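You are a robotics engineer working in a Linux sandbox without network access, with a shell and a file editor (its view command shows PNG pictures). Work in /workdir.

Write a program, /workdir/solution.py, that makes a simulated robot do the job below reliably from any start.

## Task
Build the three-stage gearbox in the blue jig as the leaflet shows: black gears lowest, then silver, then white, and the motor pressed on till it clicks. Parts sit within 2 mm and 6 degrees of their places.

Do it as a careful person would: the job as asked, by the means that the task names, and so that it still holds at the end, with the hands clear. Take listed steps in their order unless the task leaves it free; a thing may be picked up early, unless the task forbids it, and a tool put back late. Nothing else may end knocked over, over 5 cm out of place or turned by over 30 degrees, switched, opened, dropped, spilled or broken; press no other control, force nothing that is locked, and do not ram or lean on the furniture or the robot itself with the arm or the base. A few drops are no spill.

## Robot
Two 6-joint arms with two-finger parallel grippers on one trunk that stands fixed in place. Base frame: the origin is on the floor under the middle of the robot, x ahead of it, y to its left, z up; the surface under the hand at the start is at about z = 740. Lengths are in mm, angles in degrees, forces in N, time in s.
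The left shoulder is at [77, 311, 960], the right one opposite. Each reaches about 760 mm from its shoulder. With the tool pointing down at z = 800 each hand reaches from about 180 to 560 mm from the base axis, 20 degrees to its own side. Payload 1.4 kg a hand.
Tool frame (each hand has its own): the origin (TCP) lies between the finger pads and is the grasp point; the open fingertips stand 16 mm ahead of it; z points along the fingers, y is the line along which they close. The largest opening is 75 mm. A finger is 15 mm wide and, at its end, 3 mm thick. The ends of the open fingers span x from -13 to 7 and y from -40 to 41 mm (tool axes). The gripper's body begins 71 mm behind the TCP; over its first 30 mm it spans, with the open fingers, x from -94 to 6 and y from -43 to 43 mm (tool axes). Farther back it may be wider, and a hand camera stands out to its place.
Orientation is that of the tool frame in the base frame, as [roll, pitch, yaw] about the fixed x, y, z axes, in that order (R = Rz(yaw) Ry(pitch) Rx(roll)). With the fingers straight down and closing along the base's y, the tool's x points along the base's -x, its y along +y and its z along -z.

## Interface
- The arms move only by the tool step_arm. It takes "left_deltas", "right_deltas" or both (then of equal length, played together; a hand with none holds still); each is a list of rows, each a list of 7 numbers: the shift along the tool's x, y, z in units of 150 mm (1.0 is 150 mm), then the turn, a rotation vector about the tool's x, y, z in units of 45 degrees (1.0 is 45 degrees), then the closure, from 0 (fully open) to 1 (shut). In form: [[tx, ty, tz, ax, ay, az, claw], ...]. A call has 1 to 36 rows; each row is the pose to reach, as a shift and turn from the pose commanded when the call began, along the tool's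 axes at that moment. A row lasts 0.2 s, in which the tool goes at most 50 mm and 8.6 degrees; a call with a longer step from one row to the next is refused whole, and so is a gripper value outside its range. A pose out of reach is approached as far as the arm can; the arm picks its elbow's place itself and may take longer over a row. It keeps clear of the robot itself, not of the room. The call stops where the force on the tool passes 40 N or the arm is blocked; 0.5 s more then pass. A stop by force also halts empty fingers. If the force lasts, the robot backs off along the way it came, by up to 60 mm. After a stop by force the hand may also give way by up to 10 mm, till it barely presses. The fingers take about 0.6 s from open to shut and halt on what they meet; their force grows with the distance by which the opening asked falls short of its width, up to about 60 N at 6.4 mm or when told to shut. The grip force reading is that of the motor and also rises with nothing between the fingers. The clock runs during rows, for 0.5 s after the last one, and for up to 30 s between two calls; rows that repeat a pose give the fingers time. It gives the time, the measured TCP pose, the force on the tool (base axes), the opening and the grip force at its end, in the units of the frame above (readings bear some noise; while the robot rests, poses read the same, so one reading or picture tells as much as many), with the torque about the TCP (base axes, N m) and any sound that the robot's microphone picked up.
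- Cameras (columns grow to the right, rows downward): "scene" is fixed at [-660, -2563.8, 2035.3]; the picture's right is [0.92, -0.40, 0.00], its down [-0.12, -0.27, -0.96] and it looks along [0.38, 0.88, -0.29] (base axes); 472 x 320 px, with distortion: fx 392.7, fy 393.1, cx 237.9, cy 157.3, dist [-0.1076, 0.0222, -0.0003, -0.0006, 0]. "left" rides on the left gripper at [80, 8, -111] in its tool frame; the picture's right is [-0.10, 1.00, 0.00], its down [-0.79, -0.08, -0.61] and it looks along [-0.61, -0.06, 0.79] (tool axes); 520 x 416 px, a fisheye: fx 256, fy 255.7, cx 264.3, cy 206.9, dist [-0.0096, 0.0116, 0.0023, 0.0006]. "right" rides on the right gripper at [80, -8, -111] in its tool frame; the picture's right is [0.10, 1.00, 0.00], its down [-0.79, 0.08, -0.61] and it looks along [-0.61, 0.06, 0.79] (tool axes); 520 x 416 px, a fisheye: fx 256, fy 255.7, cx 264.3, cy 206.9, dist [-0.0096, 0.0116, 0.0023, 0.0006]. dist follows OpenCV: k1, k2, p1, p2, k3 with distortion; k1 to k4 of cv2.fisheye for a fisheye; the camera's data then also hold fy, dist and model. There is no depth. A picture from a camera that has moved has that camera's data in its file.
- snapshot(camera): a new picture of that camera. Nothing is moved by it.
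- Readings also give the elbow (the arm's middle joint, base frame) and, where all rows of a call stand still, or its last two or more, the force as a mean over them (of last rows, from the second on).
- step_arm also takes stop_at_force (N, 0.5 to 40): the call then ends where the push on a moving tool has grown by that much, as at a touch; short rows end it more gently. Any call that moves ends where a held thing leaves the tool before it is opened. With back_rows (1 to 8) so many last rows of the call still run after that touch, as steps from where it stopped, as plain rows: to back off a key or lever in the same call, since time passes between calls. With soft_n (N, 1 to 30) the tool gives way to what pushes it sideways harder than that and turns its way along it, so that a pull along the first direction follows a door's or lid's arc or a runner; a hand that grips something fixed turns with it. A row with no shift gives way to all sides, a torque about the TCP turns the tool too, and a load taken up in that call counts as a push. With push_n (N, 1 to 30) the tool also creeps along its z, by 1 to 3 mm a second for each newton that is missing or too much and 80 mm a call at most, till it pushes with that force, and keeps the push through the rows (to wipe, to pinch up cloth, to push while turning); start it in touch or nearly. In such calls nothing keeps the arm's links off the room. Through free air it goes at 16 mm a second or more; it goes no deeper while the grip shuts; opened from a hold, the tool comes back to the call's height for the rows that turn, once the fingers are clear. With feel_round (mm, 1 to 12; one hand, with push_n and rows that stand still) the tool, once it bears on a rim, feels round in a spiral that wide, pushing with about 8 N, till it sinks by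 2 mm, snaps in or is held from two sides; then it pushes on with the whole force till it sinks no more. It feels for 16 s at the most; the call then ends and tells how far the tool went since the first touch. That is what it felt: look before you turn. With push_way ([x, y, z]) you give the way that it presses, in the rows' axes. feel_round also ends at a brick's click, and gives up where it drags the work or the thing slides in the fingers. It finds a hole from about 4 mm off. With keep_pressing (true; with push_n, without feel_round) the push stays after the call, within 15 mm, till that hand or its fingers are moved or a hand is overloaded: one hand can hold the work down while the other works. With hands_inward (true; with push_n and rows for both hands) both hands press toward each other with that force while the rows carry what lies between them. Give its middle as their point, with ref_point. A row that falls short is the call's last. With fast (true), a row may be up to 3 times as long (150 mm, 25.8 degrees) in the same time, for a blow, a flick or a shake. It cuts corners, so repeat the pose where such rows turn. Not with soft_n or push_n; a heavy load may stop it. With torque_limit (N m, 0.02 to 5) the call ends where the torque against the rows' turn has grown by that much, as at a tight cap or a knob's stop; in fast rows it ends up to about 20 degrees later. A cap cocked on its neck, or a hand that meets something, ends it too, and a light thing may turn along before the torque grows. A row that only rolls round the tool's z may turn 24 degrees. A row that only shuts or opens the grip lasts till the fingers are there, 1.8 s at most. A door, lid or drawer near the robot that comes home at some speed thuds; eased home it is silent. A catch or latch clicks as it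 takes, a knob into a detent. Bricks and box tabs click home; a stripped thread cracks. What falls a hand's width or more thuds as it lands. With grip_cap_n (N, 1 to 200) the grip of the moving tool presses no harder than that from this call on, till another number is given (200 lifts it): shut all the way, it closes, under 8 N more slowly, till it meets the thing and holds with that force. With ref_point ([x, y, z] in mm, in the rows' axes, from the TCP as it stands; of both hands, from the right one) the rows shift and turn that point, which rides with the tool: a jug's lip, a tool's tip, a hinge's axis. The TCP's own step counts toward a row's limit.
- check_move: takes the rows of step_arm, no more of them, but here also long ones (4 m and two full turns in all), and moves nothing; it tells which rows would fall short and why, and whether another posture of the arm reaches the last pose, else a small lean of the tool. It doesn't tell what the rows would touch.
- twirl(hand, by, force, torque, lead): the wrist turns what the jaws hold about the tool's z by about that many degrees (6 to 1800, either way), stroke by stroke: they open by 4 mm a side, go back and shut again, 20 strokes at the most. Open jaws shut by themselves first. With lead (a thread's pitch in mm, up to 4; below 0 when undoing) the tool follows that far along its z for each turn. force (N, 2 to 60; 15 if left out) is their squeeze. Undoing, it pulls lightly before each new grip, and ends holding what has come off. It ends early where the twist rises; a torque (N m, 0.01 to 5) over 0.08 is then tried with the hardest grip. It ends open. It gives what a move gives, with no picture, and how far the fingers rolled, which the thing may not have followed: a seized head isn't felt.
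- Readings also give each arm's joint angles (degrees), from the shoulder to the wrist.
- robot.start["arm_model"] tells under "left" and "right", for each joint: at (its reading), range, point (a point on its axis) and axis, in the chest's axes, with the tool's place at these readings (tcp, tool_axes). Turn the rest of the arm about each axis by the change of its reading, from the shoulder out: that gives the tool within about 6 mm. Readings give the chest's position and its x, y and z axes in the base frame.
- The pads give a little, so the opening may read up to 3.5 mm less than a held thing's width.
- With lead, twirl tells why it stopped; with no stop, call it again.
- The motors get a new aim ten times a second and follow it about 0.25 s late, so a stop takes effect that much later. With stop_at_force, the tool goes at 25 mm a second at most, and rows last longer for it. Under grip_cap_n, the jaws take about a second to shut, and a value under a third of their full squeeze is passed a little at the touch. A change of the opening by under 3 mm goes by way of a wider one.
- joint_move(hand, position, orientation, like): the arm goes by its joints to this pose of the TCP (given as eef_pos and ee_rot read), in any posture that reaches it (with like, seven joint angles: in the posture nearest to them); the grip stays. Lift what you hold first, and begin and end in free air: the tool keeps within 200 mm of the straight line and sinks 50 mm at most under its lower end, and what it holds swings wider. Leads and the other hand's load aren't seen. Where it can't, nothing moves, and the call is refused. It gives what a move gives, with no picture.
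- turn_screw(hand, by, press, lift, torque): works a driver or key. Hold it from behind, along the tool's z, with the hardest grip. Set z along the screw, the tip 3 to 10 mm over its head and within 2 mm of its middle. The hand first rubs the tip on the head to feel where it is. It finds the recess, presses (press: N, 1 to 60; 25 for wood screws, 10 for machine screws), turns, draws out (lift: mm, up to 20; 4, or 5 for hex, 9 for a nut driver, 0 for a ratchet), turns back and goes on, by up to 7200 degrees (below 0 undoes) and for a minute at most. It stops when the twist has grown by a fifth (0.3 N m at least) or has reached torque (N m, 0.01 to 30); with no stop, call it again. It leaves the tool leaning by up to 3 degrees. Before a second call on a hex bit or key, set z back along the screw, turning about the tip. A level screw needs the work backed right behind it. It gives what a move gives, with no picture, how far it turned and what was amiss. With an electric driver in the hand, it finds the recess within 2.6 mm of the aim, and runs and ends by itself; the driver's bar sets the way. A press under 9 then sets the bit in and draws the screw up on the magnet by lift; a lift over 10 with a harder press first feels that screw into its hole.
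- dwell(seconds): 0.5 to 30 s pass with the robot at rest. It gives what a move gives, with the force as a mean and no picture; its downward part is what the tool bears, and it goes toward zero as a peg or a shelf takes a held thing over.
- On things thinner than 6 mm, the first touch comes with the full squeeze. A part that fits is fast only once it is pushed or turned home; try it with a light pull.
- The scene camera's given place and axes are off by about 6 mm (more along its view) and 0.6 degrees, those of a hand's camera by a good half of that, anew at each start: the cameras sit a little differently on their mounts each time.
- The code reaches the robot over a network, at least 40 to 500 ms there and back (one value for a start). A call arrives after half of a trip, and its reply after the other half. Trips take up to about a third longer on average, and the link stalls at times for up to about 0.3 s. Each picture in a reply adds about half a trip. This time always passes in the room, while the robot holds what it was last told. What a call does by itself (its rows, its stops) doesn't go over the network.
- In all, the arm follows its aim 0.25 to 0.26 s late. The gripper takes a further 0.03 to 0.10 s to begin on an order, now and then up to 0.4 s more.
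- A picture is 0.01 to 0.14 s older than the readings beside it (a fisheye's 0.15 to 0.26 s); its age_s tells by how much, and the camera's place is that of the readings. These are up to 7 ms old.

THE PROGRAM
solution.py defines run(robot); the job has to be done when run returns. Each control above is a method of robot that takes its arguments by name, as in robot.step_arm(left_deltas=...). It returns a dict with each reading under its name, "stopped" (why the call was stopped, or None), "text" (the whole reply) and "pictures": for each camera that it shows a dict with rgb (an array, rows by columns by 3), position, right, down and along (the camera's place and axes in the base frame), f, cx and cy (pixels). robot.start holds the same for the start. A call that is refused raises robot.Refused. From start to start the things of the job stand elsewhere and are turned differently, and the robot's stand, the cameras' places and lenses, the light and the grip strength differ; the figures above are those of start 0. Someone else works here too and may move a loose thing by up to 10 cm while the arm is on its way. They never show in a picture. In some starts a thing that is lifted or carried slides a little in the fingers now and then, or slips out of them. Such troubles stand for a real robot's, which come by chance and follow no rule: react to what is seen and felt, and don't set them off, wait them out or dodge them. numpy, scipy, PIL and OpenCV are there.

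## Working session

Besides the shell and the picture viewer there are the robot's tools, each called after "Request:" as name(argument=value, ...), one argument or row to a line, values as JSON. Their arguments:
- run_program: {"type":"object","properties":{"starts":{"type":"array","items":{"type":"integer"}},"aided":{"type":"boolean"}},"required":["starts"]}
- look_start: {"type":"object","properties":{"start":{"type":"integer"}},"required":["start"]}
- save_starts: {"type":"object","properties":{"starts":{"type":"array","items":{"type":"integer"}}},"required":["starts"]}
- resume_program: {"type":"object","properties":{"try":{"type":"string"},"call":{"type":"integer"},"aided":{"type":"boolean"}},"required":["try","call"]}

Start 0 reads:
clock: 0.0
left_eef_pos: [265.7, 457.2, 1013.3]
left_ee_rot: [179.7, -0.2, -179.5]
left_force: [-0.2, 0.0, -0.8]
left_wrist_torque: [0.0, -0.01, 0.03]
left_gripper_width: 75.0
left_finger_force: 0.1
left_joint angles: [-32.1, 5.4, 0.0, 91.3, 83.2, 90.4, -31.6]
left_elbow: [98.0, 323.1, 1224.7]
right_eef_pos: [306.8, -131.5, 999.8]
right_ee_rot: [-179.9, 0.3, -179.3]
right_force: [-0.5, -1.0, -0.1]
right_wrist_torque: [0.03, 0.0, 0.02]
right_gripper_width: 74.8
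right_finger_force: 0.1
right_joint angles: [30.3, 14.1, 0.0, 84.0, 81.6, 90.3, 29.6]
right_elbow: [131.9, -254.8, 1216.2]
chest position: [-0.1, 0.2, 959.9]
chest axes: [[1.0, -0.0002, 0.0], [0.0002, 1.0, 0.0], [0.0, 0.0, 1.0]]
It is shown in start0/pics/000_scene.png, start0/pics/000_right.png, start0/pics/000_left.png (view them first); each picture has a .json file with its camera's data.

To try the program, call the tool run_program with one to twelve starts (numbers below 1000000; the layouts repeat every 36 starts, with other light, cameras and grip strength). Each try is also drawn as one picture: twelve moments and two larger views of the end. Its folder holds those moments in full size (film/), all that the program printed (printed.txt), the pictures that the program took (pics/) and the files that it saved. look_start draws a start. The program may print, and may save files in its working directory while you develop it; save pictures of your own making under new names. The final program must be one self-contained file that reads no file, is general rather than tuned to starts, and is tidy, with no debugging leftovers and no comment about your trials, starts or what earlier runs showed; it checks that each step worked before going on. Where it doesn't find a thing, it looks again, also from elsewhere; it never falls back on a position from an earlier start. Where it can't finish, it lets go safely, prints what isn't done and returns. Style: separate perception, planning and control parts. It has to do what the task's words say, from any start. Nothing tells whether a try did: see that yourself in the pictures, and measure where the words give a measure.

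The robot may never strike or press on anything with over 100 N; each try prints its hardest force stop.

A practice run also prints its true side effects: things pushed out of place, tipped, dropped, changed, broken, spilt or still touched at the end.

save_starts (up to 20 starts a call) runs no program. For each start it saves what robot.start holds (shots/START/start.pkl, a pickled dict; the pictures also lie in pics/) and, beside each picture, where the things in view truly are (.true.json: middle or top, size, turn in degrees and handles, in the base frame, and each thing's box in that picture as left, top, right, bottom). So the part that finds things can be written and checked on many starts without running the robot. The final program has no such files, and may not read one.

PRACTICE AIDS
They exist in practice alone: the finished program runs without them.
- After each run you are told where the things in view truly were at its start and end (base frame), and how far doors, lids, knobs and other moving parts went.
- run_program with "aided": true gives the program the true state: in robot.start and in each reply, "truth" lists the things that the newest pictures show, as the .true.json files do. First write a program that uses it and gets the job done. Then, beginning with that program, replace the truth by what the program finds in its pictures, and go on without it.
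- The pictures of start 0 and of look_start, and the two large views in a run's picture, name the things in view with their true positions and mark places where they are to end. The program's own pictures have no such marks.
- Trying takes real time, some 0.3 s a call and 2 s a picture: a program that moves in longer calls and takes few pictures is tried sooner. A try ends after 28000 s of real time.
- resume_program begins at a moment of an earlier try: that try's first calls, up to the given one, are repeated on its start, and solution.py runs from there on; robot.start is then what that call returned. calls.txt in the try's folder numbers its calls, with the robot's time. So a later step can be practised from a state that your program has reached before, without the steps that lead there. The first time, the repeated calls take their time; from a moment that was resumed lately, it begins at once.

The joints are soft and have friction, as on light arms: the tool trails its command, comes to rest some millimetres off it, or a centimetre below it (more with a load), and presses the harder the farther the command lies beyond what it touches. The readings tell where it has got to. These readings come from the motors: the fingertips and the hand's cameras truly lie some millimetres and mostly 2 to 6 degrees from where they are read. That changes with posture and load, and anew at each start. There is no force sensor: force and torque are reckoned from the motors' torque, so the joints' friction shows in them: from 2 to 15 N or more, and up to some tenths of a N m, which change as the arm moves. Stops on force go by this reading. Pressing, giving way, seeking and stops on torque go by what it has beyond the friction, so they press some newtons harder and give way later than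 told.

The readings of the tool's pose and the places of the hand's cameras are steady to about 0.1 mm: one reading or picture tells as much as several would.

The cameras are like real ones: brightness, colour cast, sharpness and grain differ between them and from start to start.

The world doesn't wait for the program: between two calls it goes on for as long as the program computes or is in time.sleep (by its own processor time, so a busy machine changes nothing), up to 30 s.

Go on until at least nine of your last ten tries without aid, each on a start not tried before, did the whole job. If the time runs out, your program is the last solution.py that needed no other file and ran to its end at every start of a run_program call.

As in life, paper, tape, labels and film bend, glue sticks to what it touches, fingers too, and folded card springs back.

```bash
cd /workdir; ls -laR . | head -50; nproc; free -g; python3 -c "import cv2, scipy, numpy; print(cv2.__version__, scipy.__version__, numpy.__version__)"; for f in start0/pics/*.json; do echo $f; cat $f; echo; done
```

```text
.:
total 16
drwxr-xr-x  4 agent agent 4096 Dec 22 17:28 .
drwxr-xr-x 22 root  root  4096 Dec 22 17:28 ..
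drwxr-xr-x  2 agent agent 4096 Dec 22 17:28 pics
drwxr-xr-x  3 agent agent 4096 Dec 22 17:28 start0

./pics:
total 8
drwxr-xr-x 2 agent agent 4096 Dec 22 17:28 .
drwxr-xr-x 4 agent agent 4096 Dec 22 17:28 ..

./start0:
total 12
drwxr-xr-x 3 agent agent 4096 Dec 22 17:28 .
drwxr-xr-x 4 agent agent 4096 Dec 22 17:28 ..
drwxr-xr-x 2 agent agent 4096 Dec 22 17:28 pics

./start0/pics:
total 864
drwxr-xr-x 2 agent agent   4096 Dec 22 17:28 .
drwxr-xr-x 3 agent agent   4096 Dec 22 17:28 ..
-rw-r--r-- 1 agent agent    270 Jan  1  1970 000_left.json
-rw-r--r-- 1 agent agent 287212 Jan  1  1970 000_left.png
-rw-r--r-- 1 agent agent    273 Jan  1  1970 000_right.json
-rw-r--r-- 1 agent agent 309155 Jan  1  1970 000_right.png
-rw-r--r-- 1 agent agent    278 Jan  1  1970 000_scene.json
-rw-r--r-- 1 agent agent 258686 Jan  1  1970 000_scene.png
2
               total        used        free      shared  buff/cache   available
Mem:               3           0           3           0           0           3
Swap:              0           0           0
4.12.0 1.16.1 2.3.5
start0/pics/000_left.json
{"position": [185.9, 462.9, 1124.5], "right": [0.0899, 0.996, 0.0053], "down": [0.7896, -0.0745, 0.6091], "along": [0.607, -0.0506, -0.793], "f": 256.0, "cx": 264.3, "cy": 206.9, "fy": 255.7, "dist": [-0.0096, 0.0116, 0.0023, 0.0006], "model": "fisheye", "age_s": 0.211}
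start0/pics/000_right.json
{"position": [226.1, -140.7, 1110.5], "right": [-0.109, 0.9941, -0.0031], "down": [0.7822, 0.0876, 0.6168], "along": [0.6134, 0.0648, -0.7871], "f": 256.0, "cx": 264.3, "cy": 206.9, "fy": 255.7, "dist": [-0.0096, 0.0116, 0.0023, 0.0006], "model": "fisheye", "age_s": 0.215}
start0/pics/000_scene.json
{"position": [-660.0, -2563.8, 2035.3], "right": [0.9155, -0.4024, 0.0], "down": [-0.1178, -0.268, -0.9562], "along": [0.3848, 0.8754, -0.2927], "f": 392.7, "cx": 237.9, "cy": 157.3, "fy": 393.1, "dist": [-0.1076, 0.0222, -0.0003, -0.0006, 0], "model": "radial", "age_s": 0.094}
```

View /workdir/start0/pics/000_scene.png

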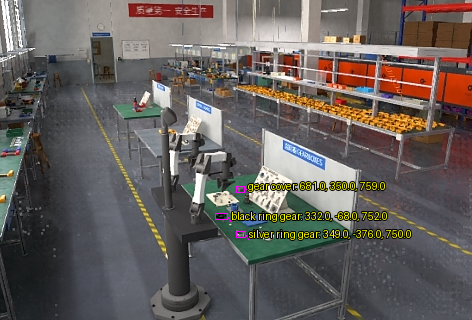

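View /workdir/start0/pics/000_right.png

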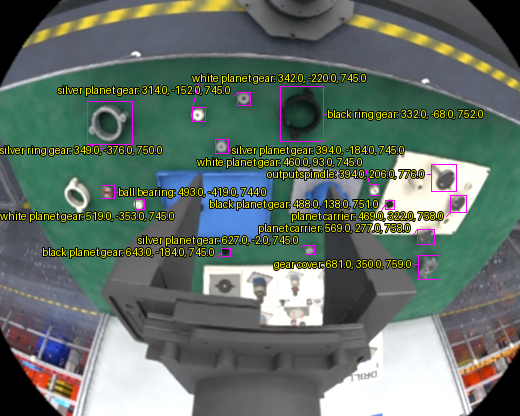

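View /workdir/start0/pics/000_left.png

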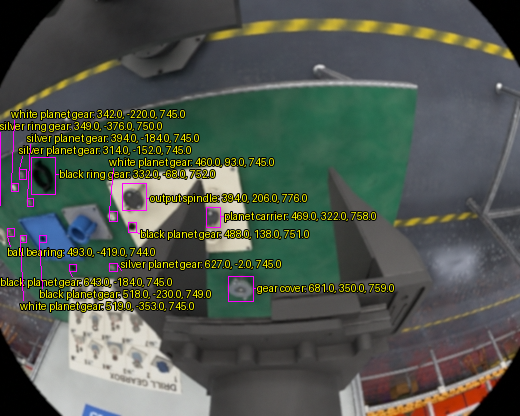

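Request:
save_starts(
  starts=[0,1,2,3,4,5,6,7,8,9,10,11],
)

```text
shots/0: start.pkl, pics/000_scene.true.json, pics/000_right.true.json, pics/000_left.true.json
shots/1: start.pkl, pics/000_scene.true.json, pics/000_right.true.json, pics/000_left.true.json
shots/2: start.pkl, pics/000_scene.true.json, pics/000_right.true.json, pics/000_left.true.json
shots/3: start.pkl, pics/000_scene.true.json, pics/000_right.true.json, pics/000_left.true.json
shots/4: start.pkl, pics/000_scene.true.json, pics/000_right.true.json, pics/000_left.true.json
shots/5: start.pkl, pics/000_scene.true.json, pics/000_right.true.json, pics/000_left.true.json
shots/6: start.pkl, pics/000_scene.true.json, pics/000_right.true.json, pics/000_left.true.json
shots/7: start.pkl, pics/000_scene.true.json, pics/000_right.true.json, pics/000_left.true.json
shots/8: start.pkl, pics/000_scene.true.json, pics/000_right.true.json, pics/000_left.true.json
shots/9: start.pkl, pics/000_scene.true.json, pics/000_right.true.json, pics/000_left.true.json
shots/10: start.pkl, pics/000_scene.true.json, pics/000_right.true.json, pics/000_left.true.json
shots/11: start.pkl, pics/000_scene.true.json, pics/000_right.true.json, pics/000_left.true.json
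```

Request:
look_start(
  start=1,
)

```text
clock: 0.0
left_eef_pos: [272.8, -13.4, 978.4]
left_ee_rot: [-179.7, 0.7, 179.3]
left_force: [-0.8, 0.0, -0.5]
left_wrist_torque: [-0.02, -0.05, -0.01]
left_gripper_width: 74.9
left_finger_force: 0.2
left_joint angles: [50.9, 30.0, 0.0, 66.7, 82.5, 90.4, 50.2]
left_elbow: [155.9, 181.7, 1189.7]
right_eef_pos: [269.4, -289.4, 1032.2]
right_ee_rot: [179.7, 0.5, -179.8]
right_force: [0.4, 0.0, 0.2]
right_wrist_torque: [0.06, -0.02, -0.02]
right_gripper_width: 74.8
right_finger_force: 0.0
right_joint angles: [2.3, -3.4, 0.0, 95.9, 87.0, 89.7, 2.1]
right_elbow: [63.8, -300.2, 1222.2]
chest position: [0.1, -0.1, 959.8]
chest axes: [[1.0, -0.0002, 0.0], [0.0002, 1.0, 0.0], [0.0, 0.0, 1.0]]
head pan, tilt: [-19.8, 59.5]
pictures: runs/002_start1/pics/000_scene.png, runs/002_start1/pics/000_right.png, runs/002_start1/pics/000_left.png
```

```bash
cd /workdir; ls -R shots/0 runs; cat shots/0/pics/000_right.true.json; echo; cat shots/0/pics/000_left.true.json; echo;  cat shots/0/pics/000_scene.true.json; python3 -c "
import pickle
d=pickle.load(open('shots/0/start.pkl','rb'))
for k,v in d.items():
    if k=='pictures':
        for c,p in v.items(): print(c,{kk:(vv.shape if kk=='rgb' else vv) for kk,vv in p.items()})
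    else: print(k,v)
"
```

```text
runs:
002_start1

runs/002_start1:
pics

runs/002_start1/pics:
000_left.json
000_left.png
000_right.json
000_right.png
000_scene.json
000_scene.png

shots/0:
pics
start.pkl

shots/0/pics:
000_left.json
000_left.png
000_left.true.json
000_right.json
000_right.png
000_right.true.json
000_scene.json
000_scene.png
000_scene.true.json
{"time_s": 0.0, "things": [{"name": "gear cover", "centre": [681.0, 350.0, 759.0], "size": [81.0, 58.0, 39.0], "yaw": 10.0, "tilt": 0, "foot_top_z": [740.0, 779.0], "box": [418, 255, 439, 279]}, {"name": "ball bearing", "centre": [493.0, -419.0, 744.0], "size": [26.0, 26.0, 8.0], "yaw": 112.0, "tilt": 0, "foot_top_z": [740.0, 748.0], "box": [101, 185, 114, 198]}, {"name": "output spindle", "centre": [394.0, 206.0, 776.0], "size": [43.0, 43.0, 60.0], "yaw": 76.0, "tilt": 0, "foot_top_z": [746.0, 806.0], "box": [431, 164, 456, 191]}, {"name": "black planet gear", "centre": [488.0, 138.0, 751.0], "size": [15.0, 15.0, 10.0], "yaw": 33.0, "tilt": 0, "foot_top_z": [746.0, 756.0], "box": [385, 200, 394, 209]}, {"name": "black planet gear", "centre": [643.0, -184.0, 745.0], "size": [15.0, 15.0, 10.0], "yaw": -140.0, "tilt": 0, "foot_top_z": [740.0, 750.0], "box": [221, 248, 230, 256]}, {"name": "black planet gear", "centre": [518.0, -230.0, 749.0], "size": [15.0, 15.0, 10.0], "yaw": -10.0, "tilt": 0, "foot_top_z": [744.0, 754.0]}, {"name": "black ring gear", "centre": [332.0, -68.0, 752.0], "size": [81.0, 58.0, 23.0], "yaw": 169.0, "tilt": 0, "foot_top_z": [740.0, 763.0], "box": [280, 86, 323, 141]}, {"name": "planet carrier", "centre": [469.0, 322.0, 758.0], "size": [43.0, 43.0, 24.0], "yaw": 57.0, "tilt": 0, "foot_top_z": [746.0, 769.0], "box": [450, 195, 466, 212]}, {"name": "silver planet gear", "centre": [627.0,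 -2.0, 745.0], "size": [15.0, 15.0, 10.0], "yaw": 75.0, "tilt": 0, "foot_top_z": [740.0, 750.0], "box": [305, 245, 314, 254]}, {"name": "silver planet gear", "centre": [314.0, -152.0, 745.0], "size": [15.0, 15.0, 10.0], "yaw": -64.0, "tilt": 0, "foot_top_z": [740.0, 750.0], "box": [237, 92, 250, 105]}, {"name": "silver planet gear", "centre": [394.0, -184.0, 745.0], "size": [15.0, 15.0, 10.0], "yaw": 106.0, "tilt": 0, "foot_top_z": [740.0, 750.0], "box": [215, 139, 228, 153]}, {"name": "silver ring gear", "centre": [349.0, -376.0, 750.0], "size": [81.0, 58.0, 20.0], "yaw": -75.0, "tilt": 0, "foot_top_z": [740.0, 760.0], "box": [87, 101, 132, 144]}, {"name": "planet carrier", "centre": [569.0, 277.0, 758.0], "size": [43.0, 43.0, 24.0], "yaw": -47.0, "tilt": 0, "foot_top_z": [746.0, 769.0], "box": [417, 229, 434, 244]}, {"name": "white planet gear", "centre": [460.0, 93.0, 745.0], "size": [15.0, 15.0, 10.0], "yaw": -136.0, "tilt": 0, "foot_top_z": [740.0, 750.0], "box": [369, 184, 379, 195]}, {"name": "white planet gear", "centre": [519.0, -353.0, 745.0], "size": [15.0, 15.0, 10.0], "yaw": -23.0, "tilt": 0, "foot_top_z": [740.0, 750.0], "box": [135, 199, 144, 209]}, {"name": "white planet gear", "centre": [342.0, -220.0, 745.0], "size": [15.0, 15.0, 10.0], "yaw": 42.0, "tilt": 0, "foot_top_z": [740.0, 750.0], "box": [192, 107, 205, 121]}]}
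{"time_s": 0.0, "things": [{"name": "gear cover", "centre": [681.0, 350.0, 759.0], "size": [81.0, 58.0, 39.0], "yaw": 10.0, "tilt": 0, "foot_top_z": [740.0, 779.0], "box": [228, 276, 253, 301]}, {"name": "ball bearing", "centre": [493.0, -419.0, 744.0], "size": [26.0, 26.0, 8.0], "yaw": 112.0, "tilt": 0, "foot_top_z": [740.0, 748.0], "box": [7, 228, 14, 236]}, {"name": "output spindle", "centre": [394.0, 206.0, 776.0], "size": [43.0, 43.0, 60.0], "yaw": 76.0, "tilt": 0, "foot_top_z": [746.0, 806.0], "box": [122, 183, 146, 210]}, {"name": "black planet gear", "centre": [488.0, 138.0, 751.0], "size": [15.0, 15.0, 10.0], "yaw": 33.0, "tilt": 0, "foot_top_z": [746.0, 756.0], "box": [128, 222, 136, 232]}, {"name": "black planet gear", "centre": [643.0, -184.0, 745.0], "size": [15.0, 15.0, 10.0], "yaw": -140.0, "tilt": 0, "foot_top_z": [740.0, 750.0], "box": [69, 264, 76, 271]}, {"name": "black planet gear", "centre": [518.0, -230.0, 749.0], "size": [15.0, 15.0, 10.0], "yaw": -10.0, "tilt": 0, "foot_top_z": [744.0, 754.0], "box": [39, 235, 46, 242]}, {"name": "black ring gear", "centre": [332.0, -68.0, 752.0], "size": [81.0, 58.0, 23.0], "yaw": 169.0, "tilt": 0, "foot_top_z": [740.0, 763.0], "box": [31, 157, 55, 194]}, {"name": "planet carrier", "centre": [469.0, 322.0, 758.0], "size": [43.0, 43.0, 24.0], "yaw": 57.0, "tilt": 0, "foot_top_z": [746.0, 769.0], "box": [206, 207, 220, 227]}, {"name": "silver planet gear", "centre": [627.0, -2.0, 745.0], "size": [15.0, 15.0, 10.0], "yaw": 75.0, "tilt": 0, "foot_top_z": [740.0, 750.0], "box": [109, 263, 117, 271]}, {"name": "silver planet gear", "centre": [314.0, -152.0, 745.0], "size": [15.0, 15.0, 10.0], "yaw": -64.0, "tilt": 0, "foot_top_z": [740.0, 750.0], "box": [19, 169, 26, 179]}, {"name": "silver planet gear", "centre": [394.0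, -184.0, 745.0], "size": [15.0, 15.0, 10.0], "yaw": 106.0, "tilt": 0, "foot_top_z": [740.0, 750.0], "box": [27, 198, 33, 206]}, {"name": "silver ring gear", "centre": [349.0, -376.0, 750.0], "size": [81.0, 58.0, 20.0], "yaw": -75.0, "tilt": 0, "foot_top_z": [740.0, 760.0], "box": [-15, 185, 0, 205]}, {"name": "planet carrier", "centre": [569.0, 277.0, 758.0], "size": [43.0, 43.0, 24.0], "yaw": -47.0, "tilt": 0, "foot_top_z": [746.0, 769.0]}, {"name": "white planet gear", "centre": [460.0, 93.0, 745.0], "size": [15.0, 15.0, 10.0], "yaw": -136.0, "tilt": 0, "foot_top_z": [740.0, 750.0], "box": [109, 211, 117, 221]}, {"name": "white planet gear", "centre": [519.0, -353.0, 745.0], "size": [15.0, 15.0, 10.0], "yaw": -23.0, "tilt": 0, "foot_top_z": [740.0, 750.0], "box": [20, 235, 26, 242]}, {"name": "white planet gear", "centre": [342.0, -220.0, 745.0], "size": [15.0, 15.0, 10.0], "yaw": 42.0, "tilt": 0, "foot_top_z": [740.0, 750.0], "box": [11, 183, 18, 191]}]}
{"time_s": 0.0, "things": [{"name": "gear cover", "centre": [681.0, 350.0, 759.0], "size": [81.0, 58.0, 39.0], "yaw": 10.0, "tilt": 0, "foot_top_z": [740.0, 779.0], "box": [236, 186, 244, 192]}, {"name": "ball bearing", "centre": [493.0, -419.0, 744.0], "size": [26.0, 26.0, 8.0], "yaw": 112.0, "tilt": 0, "foot_top_z": [740.0, 748.0]}, {"name": "output spindle", "centre": [394.0, 206.0, 776.0], "size": [43.0, 43.0, 60.0], "yaw": 76.0, "tilt": 0, "foot_top_z": [746.0, 806.0]}, {"name": "black planet gear", "centre": [488.0, 138.0, 751.0], "size": [15.0, 15.0, 10.0], "yaw": 33.0, "tilt": 0, "foot_top_z": [746.0, 756.0]}, {"name": "black planet gear", "centre": [643.0, -184.0, 745.0], "size": [15.0, 15.0, 10.0], "yaw": -140.0, "tilt": 0, "foot_top_z": [740.0, 750.0]}, {"name": "black planet gear", "centre": [518.0, -230.0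, 749.0], "size": [15.0, 15.0, 10.0], "yaw": -10.0, "tilt": 0, "foot_top_z": [744.0, 754.0]}, {"name": "black ring gear", "centre": [332.0, -68.0, 752.0], "size": [81.0, 58.0, 23.0], "yaw": 169.0, "tilt": 0, "foot_top_z": [740.0, 763.0], "box": [215, 213, 227, 219]}, {"name": "planet carrier", "centre": [469.0, 322.0, 758.0], "size": [43.0, 43.0, 24.0], "yaw": 57.0, "tilt": 0, "foot_top_z": [746.0, 769.0]}, {"name": "silver planet gear", "centre": [627.0, -2.0, 745.0], "size": [15.0, 15.0, 10.0], "yaw": 75.0, "tilt": 0, "foot_top_z": [740.0, 750.0]}, {"name": "silver planet gear", "centre": [314.0, -152.0, 745.0], "size": [15.0, 15.0, 10.0], "yaw": -64.0, "tilt": 0, "foot_top_z": [740.0, 750.0]}, {"name": "silver planet gear", "centre": [394.0, -184.0, 745.0], "size": [15.0, 15.0, 10.0], "yaw": 106.0, "tilt": 0, "foot_top_z": [740.0, 750.0]}, {"name": "silver ring gear", "centre": [349.0, -376.0, 750.0], "size": [81.0, 58.0, 20.0], "yaw": -75.0, "tilt": 0, "foot_top_z": [740.0, 760.0], "box": [236, 231, 245, 237]}, {"name": "planet carrier", "centre": [569.0, 277.0, 758.0], "size": [43.0, 43.0, 24.0], "yaw": -47.0, "tilt": 0, "foot_top_z": [746.0, 769.0]}, {"name": "white planet gear", "centre": [460.0, 93.0, 745.0], "size": [15.0, 15.0, 10.0], "yaw": -136.0, "tilt": 0, "foot_top_z": [740.0, 750.0]}, {"name": "white planet gear", "centre": [519.0, -353.0, 745.0], "size": [15.0, 15.0, 10.0], "yaw": -23.0, "tilt": 0, "foot_top_z": [740.0, 750.0]}, {"name": "white planet gear", "centre": [342.0, -220.0, 745.0], "size": [15.0, 15.0, 10.0], "yaw": 42.0, "tilt": 0, "foot_top_z": [740.0, 750.0]}]}stopped None
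text clock: 0.0
left_eef_pos: [265.7, 457.2, 1013.3]
left_ee_rot: [179.7, -0.2, -179.5]
left_force: [-0.2, 0.0, -0.8]
left_wrist_torque: [0.0, -0.01, 0.03]
left_gripper_width: 75.0
left_finger_force: 0.1
left_joint angles: [-32.1, 5.4, 0.0, 91.3, 83.2, 90.4, -31.6]
left_elbow: [98.0, 323.1, 1224.7]
right_eef_pos: [306.8, -131.5, 999.8]
right_ee_rot: [-179.9, 0.3, -179.3]
right_force: [-0.5, -1.0, -0.1]
right_wrist_torque: [0.03, 0.0, 0.02]
right_gripper_width: 74.8
right_finger_force: 0.1
right_joint angles: [30.3, 14.1, 0.0, 84.0, 81.6, 90.3, 29.6]
right_elbow: [131.9, -254.8, 1216.2]
chest position: [-0.1, 0.2, 959.9]
chest axes: [[1.0, -0.0002, 0.0], [0.0002, 1.0, 0.0], [0.0, 0.0, 1.0]]
clock 0.0
left_eef_pos [265.7, 457.2, 1013.3]
left_ee_rot [179.7, -0.2, -179.5]
left_force [-0.2, 0.0, -0.8]
left_wrist_torque [0.0, -0.01, 0.03]
left_gripper_width 75.0
left_finger_force 0.1
left_joint angles [-32.1, 5.4, 0.0, 91.3, 83.2, 90.4, -31.6]
left_elbow [98.0, 323.1, 1224.7]
right_eef_pos [306.8, -131.5, 999.8]
right_ee_rot [-179.9, 0.3, -179.3]
right_force [-0.5, -1.0, -0.1]
right_wrist_torque [0.03, 0.0, 0.02]
right_gripper_width 74.8
right_finger_force 0.1
right_joint angles [30.3, 14.1, 0.0, 84.0, 81.6, 90.3, 29.6]
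right_elbow [131.9, -254.8, 1216.2]
chest position [-0.1, 0.2, 959.9]
chest axes [[1.0, -0.0002, 0.0], [0.0002, 1.0, 0.0], [0.0, 0.0, 1.0]]
scene {'position': array([ -660. , -2563.8,  2035.3]), 'right': array([ 0.9155, -0.4024,  0.    ]), 'down': array([-0.1178, -0.268 , -0.9562]), 'along': array([ 0.3848,  0.8754, -0.2927]), 'f': 392.7, 'cx': 237.9, 'cy': 157.3, 'fy': 393.1, 'dist': array([-0.1076,  0.0222, -0.0003, -0.0006,  0.    ]), 'model': 'radial', 'age_s': 0.094, 'rgb': (320, 472, 3)}
right {'position': array([ 226.1, -140.7, 1110.5]), 'right': array([-0.109 ,  0.9941, -0.0031]), 'down': array([0.7822, 0.0876, 0.6168]), 'along': array([ 0.6134,  0.0648, -0.7871]), 'f': 256.0, 'cx': 264.3, 'cy': 206.9, 'fy': 255.7, 'dist': array([-0.0096,  0.0116,  0.0023,  0.0006]), 'model': 'fisheye', 'age_s': 0.215, 'rgb': (416, 520, 3)}
left {'position': array([ 185.9,  462.9, 1124.5]), 'right': array([0.0899, 0.996 , 0.0053]), 'down': array([ 0.7896, -0.0745,  0.6091]), 'along': array([ 0.607 , -0.0506, -0.793 ]), 'f': 256.0, 'cx': 264.3, 'cy': 206.9, 'fy': 255.7, 'dist': array([-0.0096,  0.0116,  0.0023,  0.0006]), 'model': 'fisheye', 'age_s': 0.211, 'rgb': (416, 520, 3)}
arm_model {'left': {'at': [-32.05, 5.43, 0.0, 91.35, 83.23, 90.4, -31.58], 'range': [[-148.0, 173.0], [-88.0, 118.0], [0.0, 0.0], [2.0, 175.0], [-88.0, 88.0], [2.0, 178.0], [-118.0, 118.0]], 'point': [[60.0, 300.0, -40.9], [77.0, 310.6, 0.0], [77.0, 310.6, 0.0], [98.1, 323.9, 262.8], [310.4, 456.7, 293.5], [343.8, 477.7, 219.5], [310.2, 456.9, 184.2]], 'axis': [[0.0, 0.0, -1.0], [-0.5307, 0.8476, 0.0], [0.0, 0.0, 0.0], [-0.5307, 0.8476, 0.0], [-0.5307, 0.8476, 0.0], [0.8476, 0.5307, -0.0002], [0.0039, -0.0058, 1.0]], 'slides': [False, False, False, False, False, False, False], 'tcp': [265.7, 457.3, 53.3],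 'tool_axes': [[-1.0, -0.0082, 0.0038], [-0.0082, 1.0, 0.0058], [-0.0039, 0.0058, -1.0]]}, 'right': {'at': [30.3, 14.14, 0.0, 84.03, 81.6, 90.27, 29.58], 'range': [[-148.0, 173.0], [-88.0, 118.0], [0.0, 0.0], [2.0, 175.0], [-88.0, 88.0], [2.0, 178.0], [-118.0, 118.0]], 'point': [[60.0, -300.0, -40.9], [77.3, -289.9, 0.0], [77.3, -289.9, 0.0], [133.0, -257.3, 256.0], [349.7, -130.7, 280.5], [384.1, -110.6, 206.7], [350.2, -130.6, 171.2]], 'axis': [[0.0, 0.0, 1.0], [-0.5045, 0.8634, 0.0], [0.0, 0.0, 0.0], [-0.5045, 0.8634, 0.0], [-0.5045, 0.8634, 0.0], [-0.8634, -0.5045, -0.0039], [0.0058, -0.002, -1.0]], 'slides': [False, False, False, False, False, False, False], 'tcp': [306.9, -131.4, 40.0], 'tool_axes': [[-0.9999, -0.0126, -0.0057], [-0.0125, 0.9999, -0.0021], [0.0058, -0.002, -1.0]]}}
```

```bash
cd /workdir; mkdir -p dev view; cat > dev/up.py <<'E'
import sys, cv2
# up.py out scale in [x0 y0 x1 y1]
im=cv2.imread(sys.argv[3]); s=float(sys.argv[2])
if len(sys.argv)>4:
    x0,y0,x1,y1=map(int,sys.argv[4:8]); im=im[y0:y1,x0:x1]
cv2.imwrite(sys.argv[1],cv2.resize(im,None,fx=s,fy=s,interpolation=cv2.INTER_CUBIC))
E
python3 dev/up.py view/a.png 3 shots/0/pics/000_right.png; python3 dev/up.py view/b.png 3 shots/0/pics/000_left.png; python3 dev/up.py view/c.png 6 shots/0/pics/000_scene.png 140 90 380 290
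```

```text
(no output)
```

View /workdir/view/a.png

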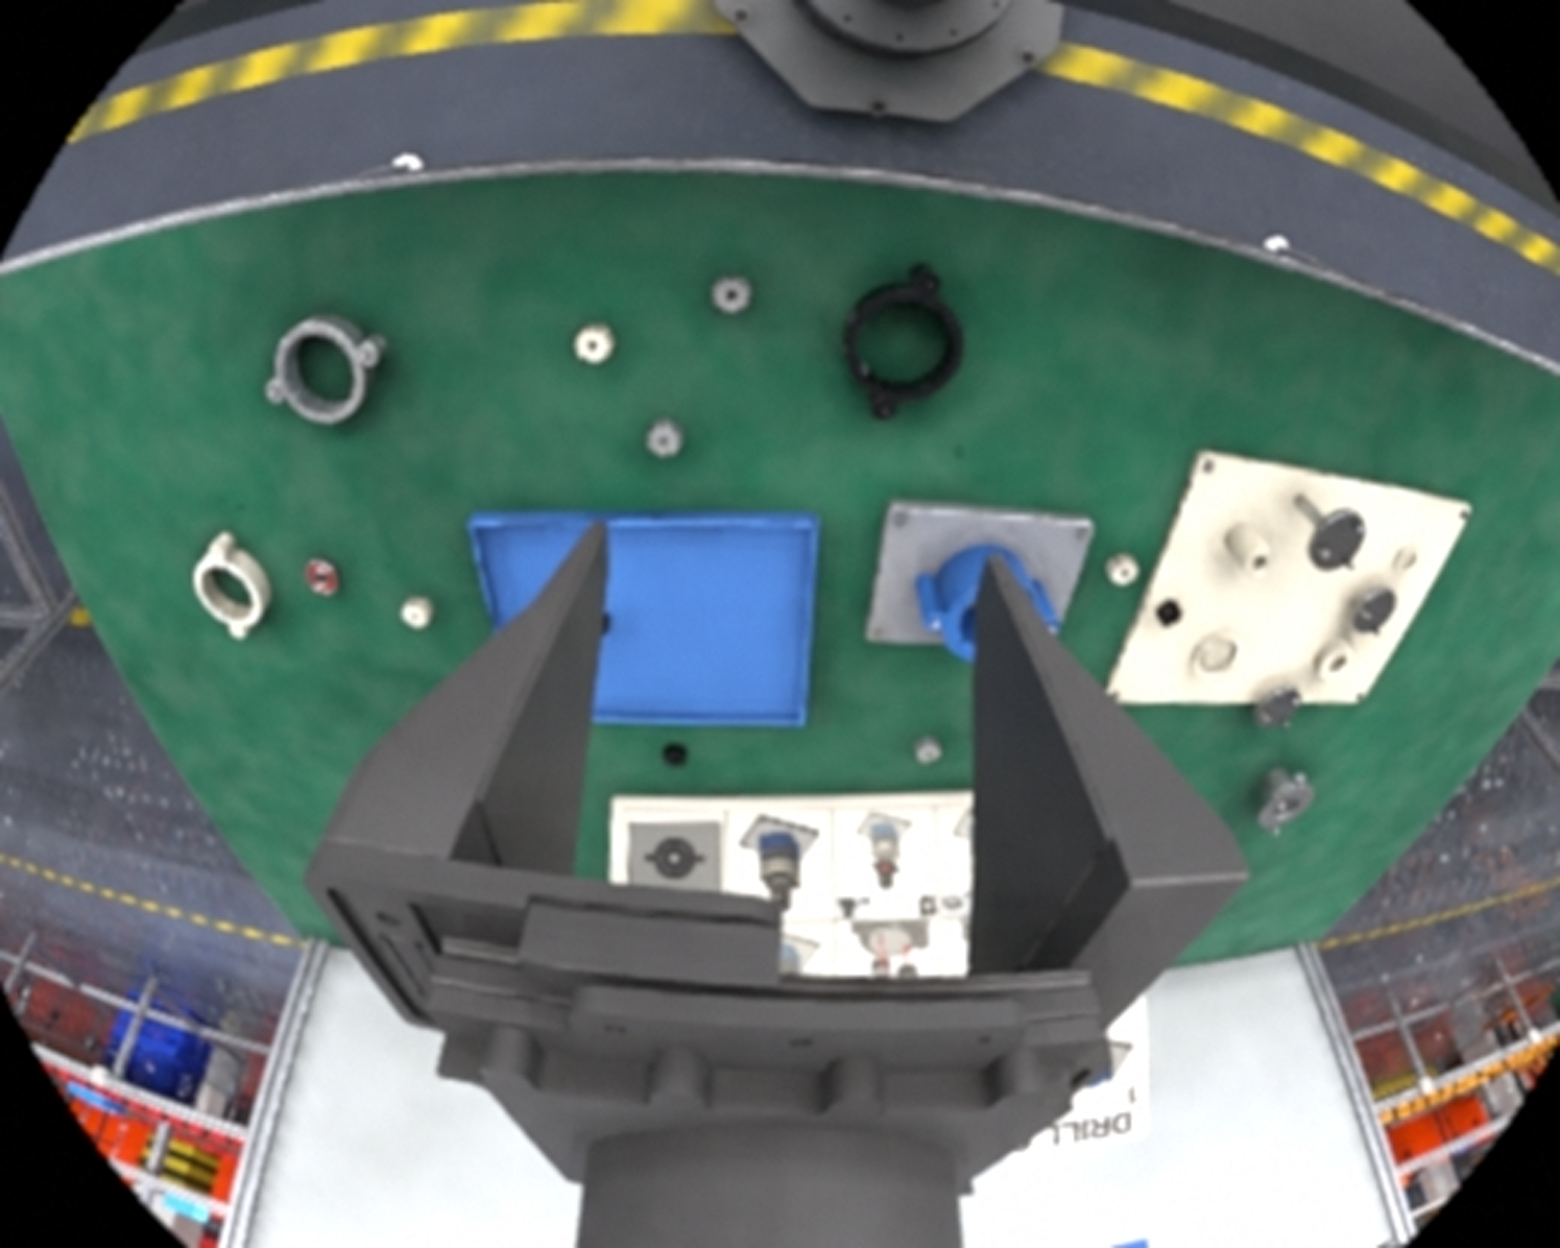

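View /workdir/view/b.png

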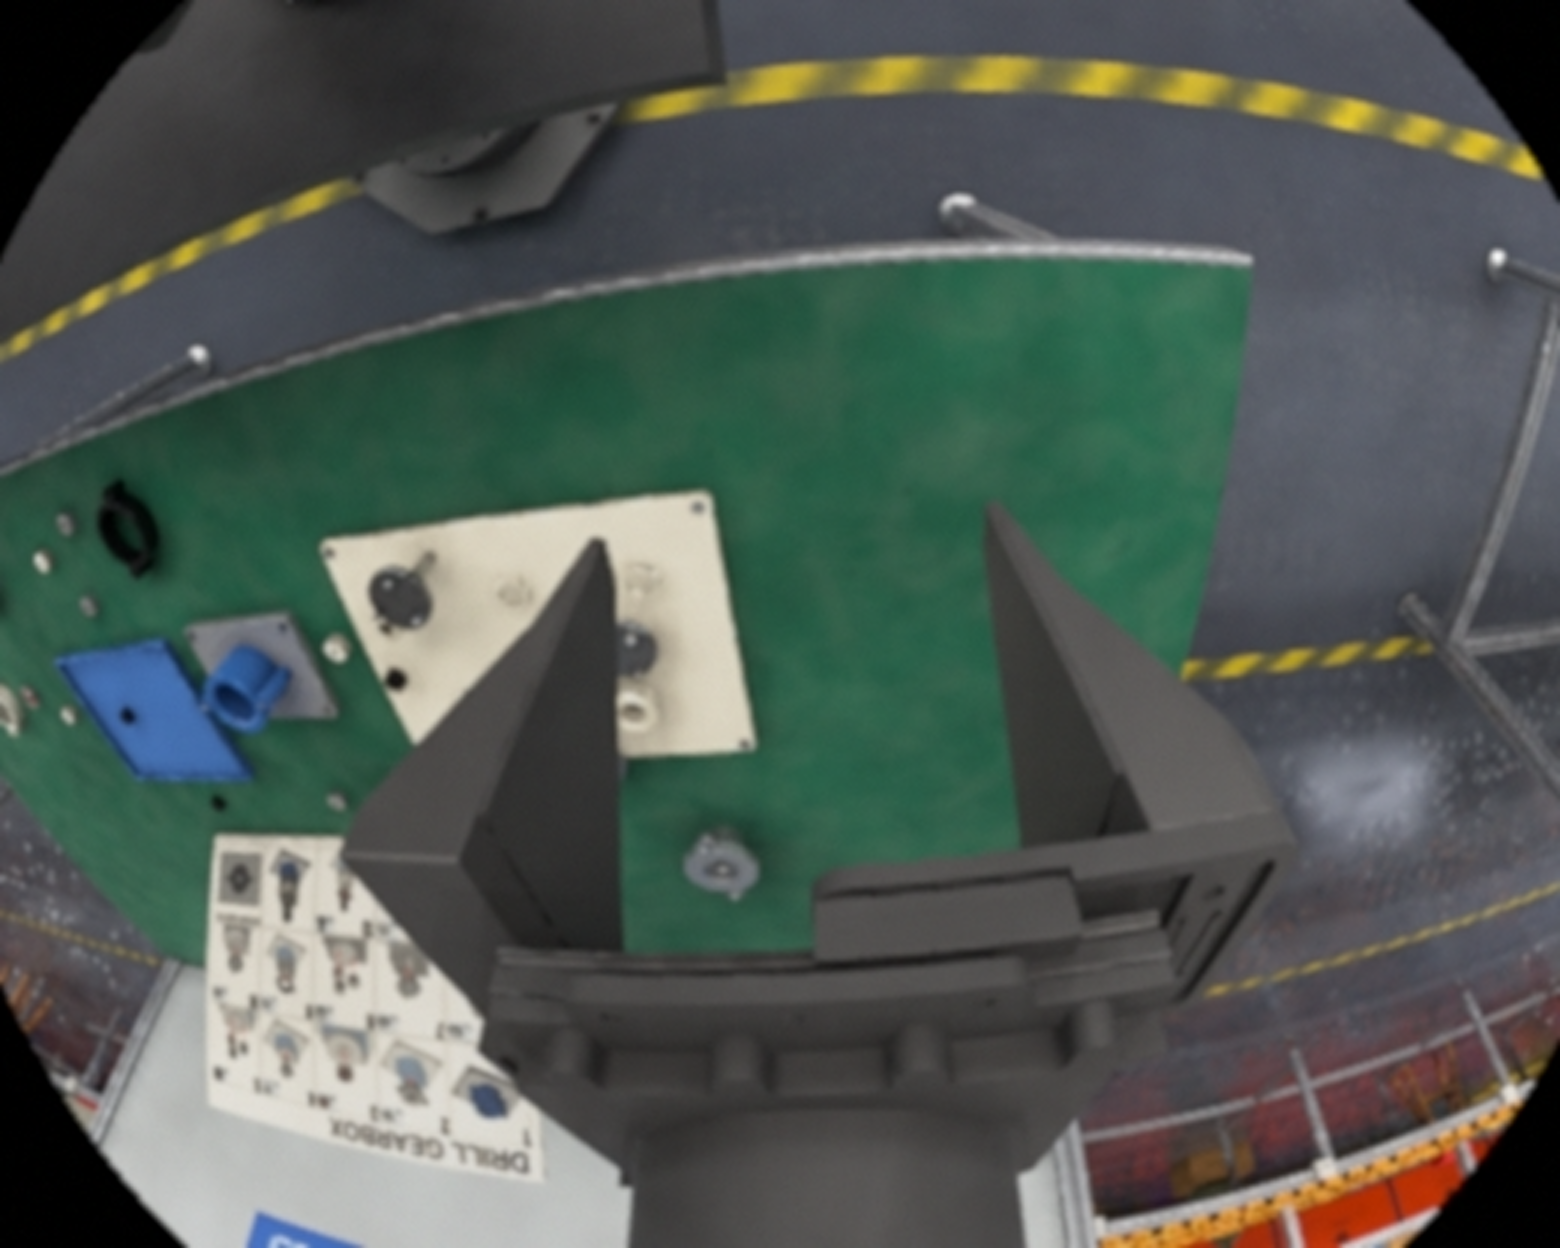

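View /workdir/view/c.png

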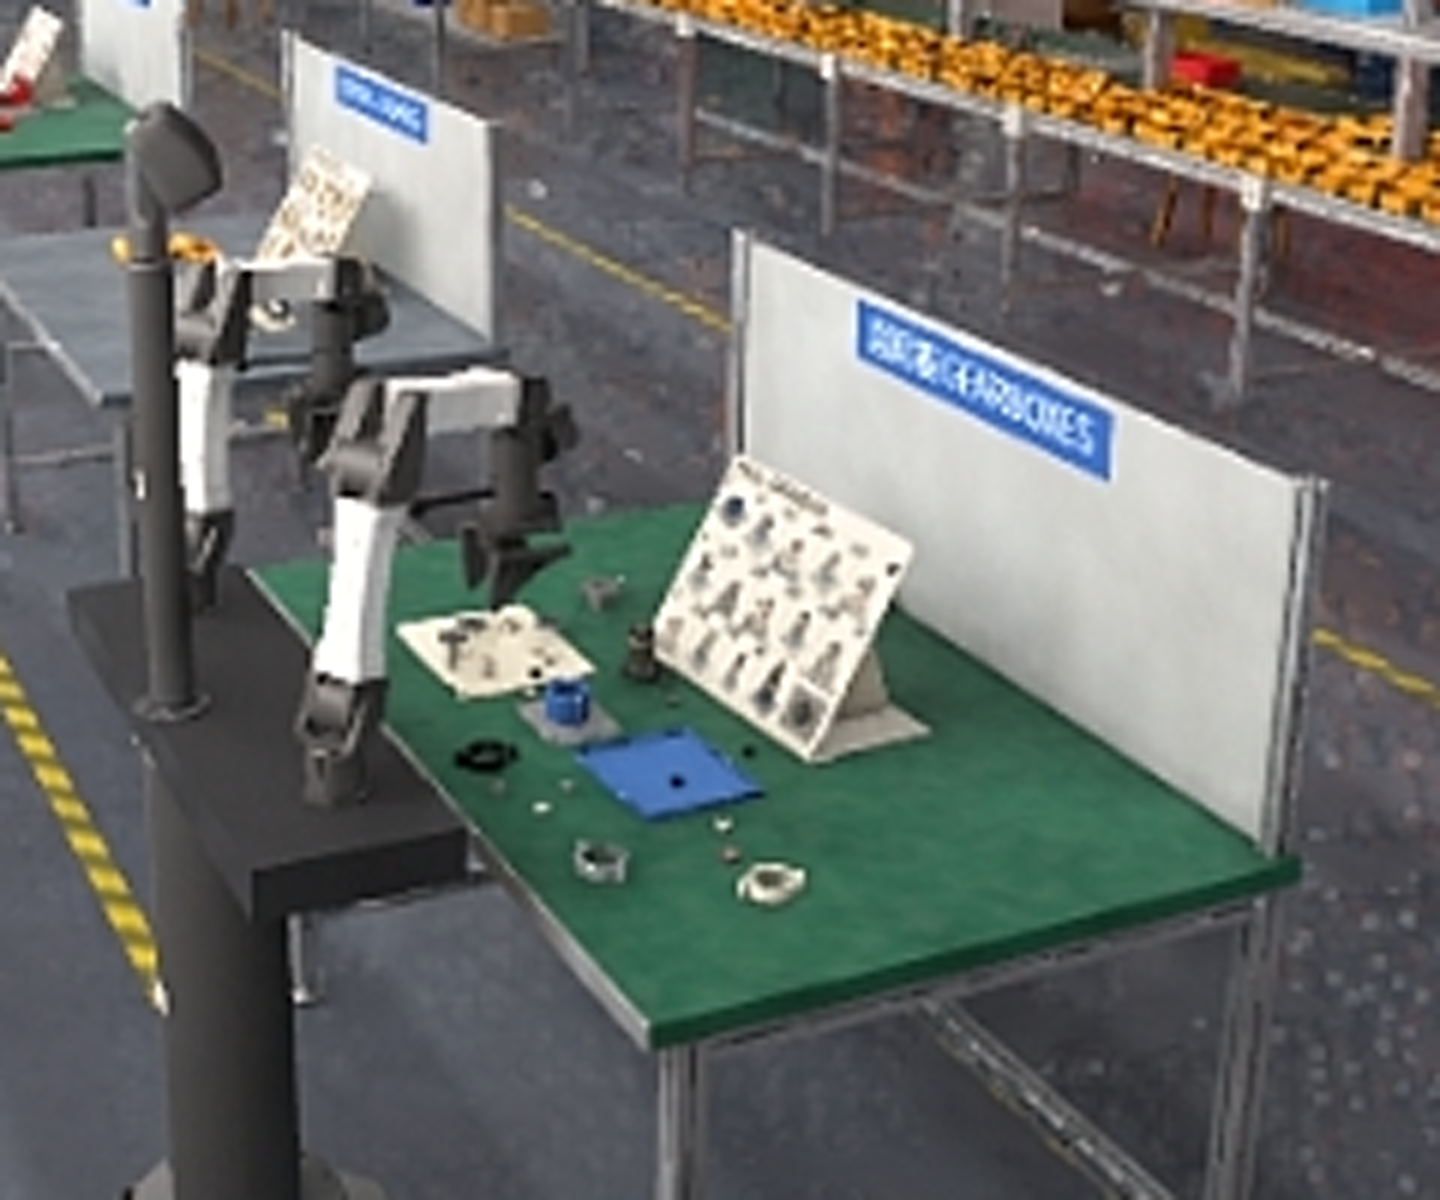

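Request:
save_starts(
  starts=[12,13,14,15,16,17,18,19,20,21,22,23],
)

```text
shots/12: start.pkl, pics/000_scene.true.json, pics/000_right.true.json, pics/000_left.true.json
shots/13: start.pkl, pics/000_scene.true.json, pics/000_right.true.json, pics/000_left.true.json
shots/14: start.pkl, pics/000_scene.true.json, pics/000_right.true.json, pics/000_left.true.json
shots/15: start.pkl, pics/000_scene.true.json, pics/000_right.true.json, pics/000_left.true.json
shots/16: start.pkl, pics/000_scene.true.json, pics/000_right.true.json, pics/000_left.true.json
shots/17: start.pkl, pics/000_scene.true.json, pics/000_right.true.json, pics/000_left.true.json
shots/18: start.pkl, pics/000_scene.true.json, pics/000_right.true.json, pics/000_left.true.json
shots/19: start.pkl, pics/000_scene.true.json, pics/000_right.true.json, pics/000_left.true.json
shots/20: start.pkl, pics/000_scene.true.json, pics/000_right.true.json, pics/000_left.true.json
shots/21: start.pkl, pics/000_scene.true.json, pics/000_right.true.json, pics/000_left.true.json
shots/22: start.pkl, pics/000_scene.true.json, pics/000_right.true.json, pics/000_left.true.json
shots/23: start.pkl, pics/000_scene.true.json, pics/000_right.true.json, pics/000_left.true.json
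```

```bash
cd /workdir; cat > dev/truth.py <<'E'
import json,glob,sys,collections
for s in map(int,sys.argv[1:]):
    th={}
    for f in glob.glob(f'shots/{s}/pics/*.true.json'):
        for t in json.load(open(f))['things']:
            th[(t['name'],tuple(t['centre']))]=t
    print('start',s,len(th))
    for k in sorted(th):
        t=th[k]; print('   ',t['name'],[int(v) for v in t['centre']],[int(v) for v in t['size']],int(t['yaw']),t['tilt'],t['foot_top_z'], {a:b for a,b in t.items() if a not in('name','centre','size','yaw','tilt','foot_top_z','box')} or '')
E
python3 dev/truth.py 1 2 3; python3 - <<'E'
import cv2,numpy as np
rows=[]
for r in range(3):
    row=[]
    for c in range(4):
        s=r*4+c
        im=cv2.imread(f'shots/{s}/pics/000_right.png')
        row.append(im)
    rows.append(np.hstack(row))
cv2.imwrite('view/a.png',np.vstack(rows))
E
```

```text
start 1 16
    ball bearing [523, -516, 744] [26, 26, 8] 47 0 [740.0, 748.0] 
    black planet gear [323, -488, 745] [15, 15, 10] -7 0 [740.0, 750.0] 
    black planet gear [326, -106, 745] [15, 15, 10] -70 0 [740.0, 750.0] 
    black planet gear [616, -576, 745] [15, 15, 10] 17 0 [740.0, 750.0] 
    black ring gear [525, -60, 752] [81, 58, 23] -37 0 [740.0, 763.0] 
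    gear cover [627, 133, 759] [81, 58, 39] -158 0 [740.0, 779.0] 
    output spindle [366, -279, 770] [43, 43, 60] -82 0 [740.0, 800.0] 
    planet carrier [343, 55, 758] [43, 43, 24] -60 0 [746.0, 769.0] 
    planet carrier [445, 52, 758] [43, 43, 24] 68 0 [746.0, 769.0] 
    silver planet gear [284, -633, 745] [15, 15, 10] -141 0 [740.0, 750.0] 
    silver planet gear [367, -377, 745] [15, 15, 10] -117 0 [740.0, 750.0] 
    silver planet gear [381, -598, 745] [15, 15, 10] 176 0 [740.0, 750.0] 
    silver ring gear [277, -337, 750] [81, 58, 20] -33 0 [740.0, 760.0] 
    white planet gear [268, -108, 745] [15, 15, 10] -157 0 [740.0, 750.0] 
    white planet gear [305, -212, 745] [15, 15, 10] 161 0 [740.0, 750.0] 
    white planet gear [452, -502, 745] [15, 15, 10] -58 0 [740.0, 750.0] 
start 2 16
    ball bearing [478, -451, 744] [26, 26, 8] -31 0 [740.0, 748.0] 
    black planet gear [568, -55, 745] [15, 15, 10] -127 0 [740.0, 750.0] 
    black planet gear [661, -305, 745] [15, 15, 10] -30 0 [740.0, 750.0] 
    black planet gear [662, -532, 745] [15, 15, 10] -28 0 [740.0, 750.0] 
    black ring gear [307, -173, 752] [81, 58, 23] 10 0 [740.0, 763.0] 
    gear cover [482, 138, 765] [81, 58, 39] -62 0 [746.0, 785.0] 
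    output spindle [576, -126, 770] [43, 43, 60] -139 0 [740.0, 800.0] 
    planet carrier [308, 111, 752] [43, 43, 24] -50 0 [740.0, 763.0] 
    planet carrier [324, -3, 752] [43, 43, 24] -31 0 [740.0, 763.0] 
    silver planet gear [516, -593, 745] [15, 15, 10] -112 0 [740.0, 750.0] 
    silver planet gear [524, -549, 745] [15, 15, 10] 11 0 [740.0, 750.0] 
    silver planet gear [655, -482, 745] [15, 15, 10] -86 0 [740.0, 750.0] 
    silver ring gear [388, -479, 750] [81, 58, 20] -47 0 [740.0, 760.0] 
    white planet gear [319, -349, 745] [15, 15, 10] -159 0 [740.0, 750.0] 
    white planet gear [390, -23, 745] [15, 15, 10] -154 0 [740.0, 750.0] 
    white planet gear [423, -194, 745] [15, 15, 10] 32 0 [740.0, 750.0] 
start 3 16
    ball bearing [538, -448, 744] [26, 26, 8] -117 0 [740.0, 748.0] 
    black planet gear [477, -90, 745] [15, 15, 10] 11 0 [740.0, 750.0] 
    black planet gear [518, -185, 749] [15, 15, 10] -43 0 [744.0, 754.0] 
    black planet gear [618, -9, 745] [15, 15, 10] -67 0 [740.0, 750.0] 
    black ring gear [400, 19, 752] [81, 58, 23] -135 0 [740.0, 763.0] 
    gear cover [511, 215, 765] [81, 58, 39] -72 0 [746.0, 785.0] 
    output spindle [539, 109, 770] [43, 43, 60] 105 0 [740.0, 800.0] 
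    planet carrier [373, 333, 752] [43, 43, 24] 40 0 [740.0, 763.0] 
    planet carrier [554, 351, 758] [43, 43, 24] -137 0 [746.0, 769.0] 
    silver planet gear [464, -253, 745] [15, 15, 10] -166 0 [740.0, 750.0] 
    silver planet gear [630, -91, 745] [15, 15, 10] 142 0 [740.0, 750.0] 
    silver planet gear [673, -421, 745] [15, 15, 10] -73 0 [740.0, 750.0] 
    silver ring gear [418, -477, 750] [81, 58, 20] -107 0 [740.0, 760.0] 
    white planet gear [406, -195, 745] [15, 15, 10] -12 0 [740.0, 750.0] 
    white planet gear [552, -401, 745] [15, 15, 10] 47 0 [740.0, 750.0] 
    white planet gear [667, -371, 745] [15, 15, 10] -162 0 [740.0, 750.0] 
```

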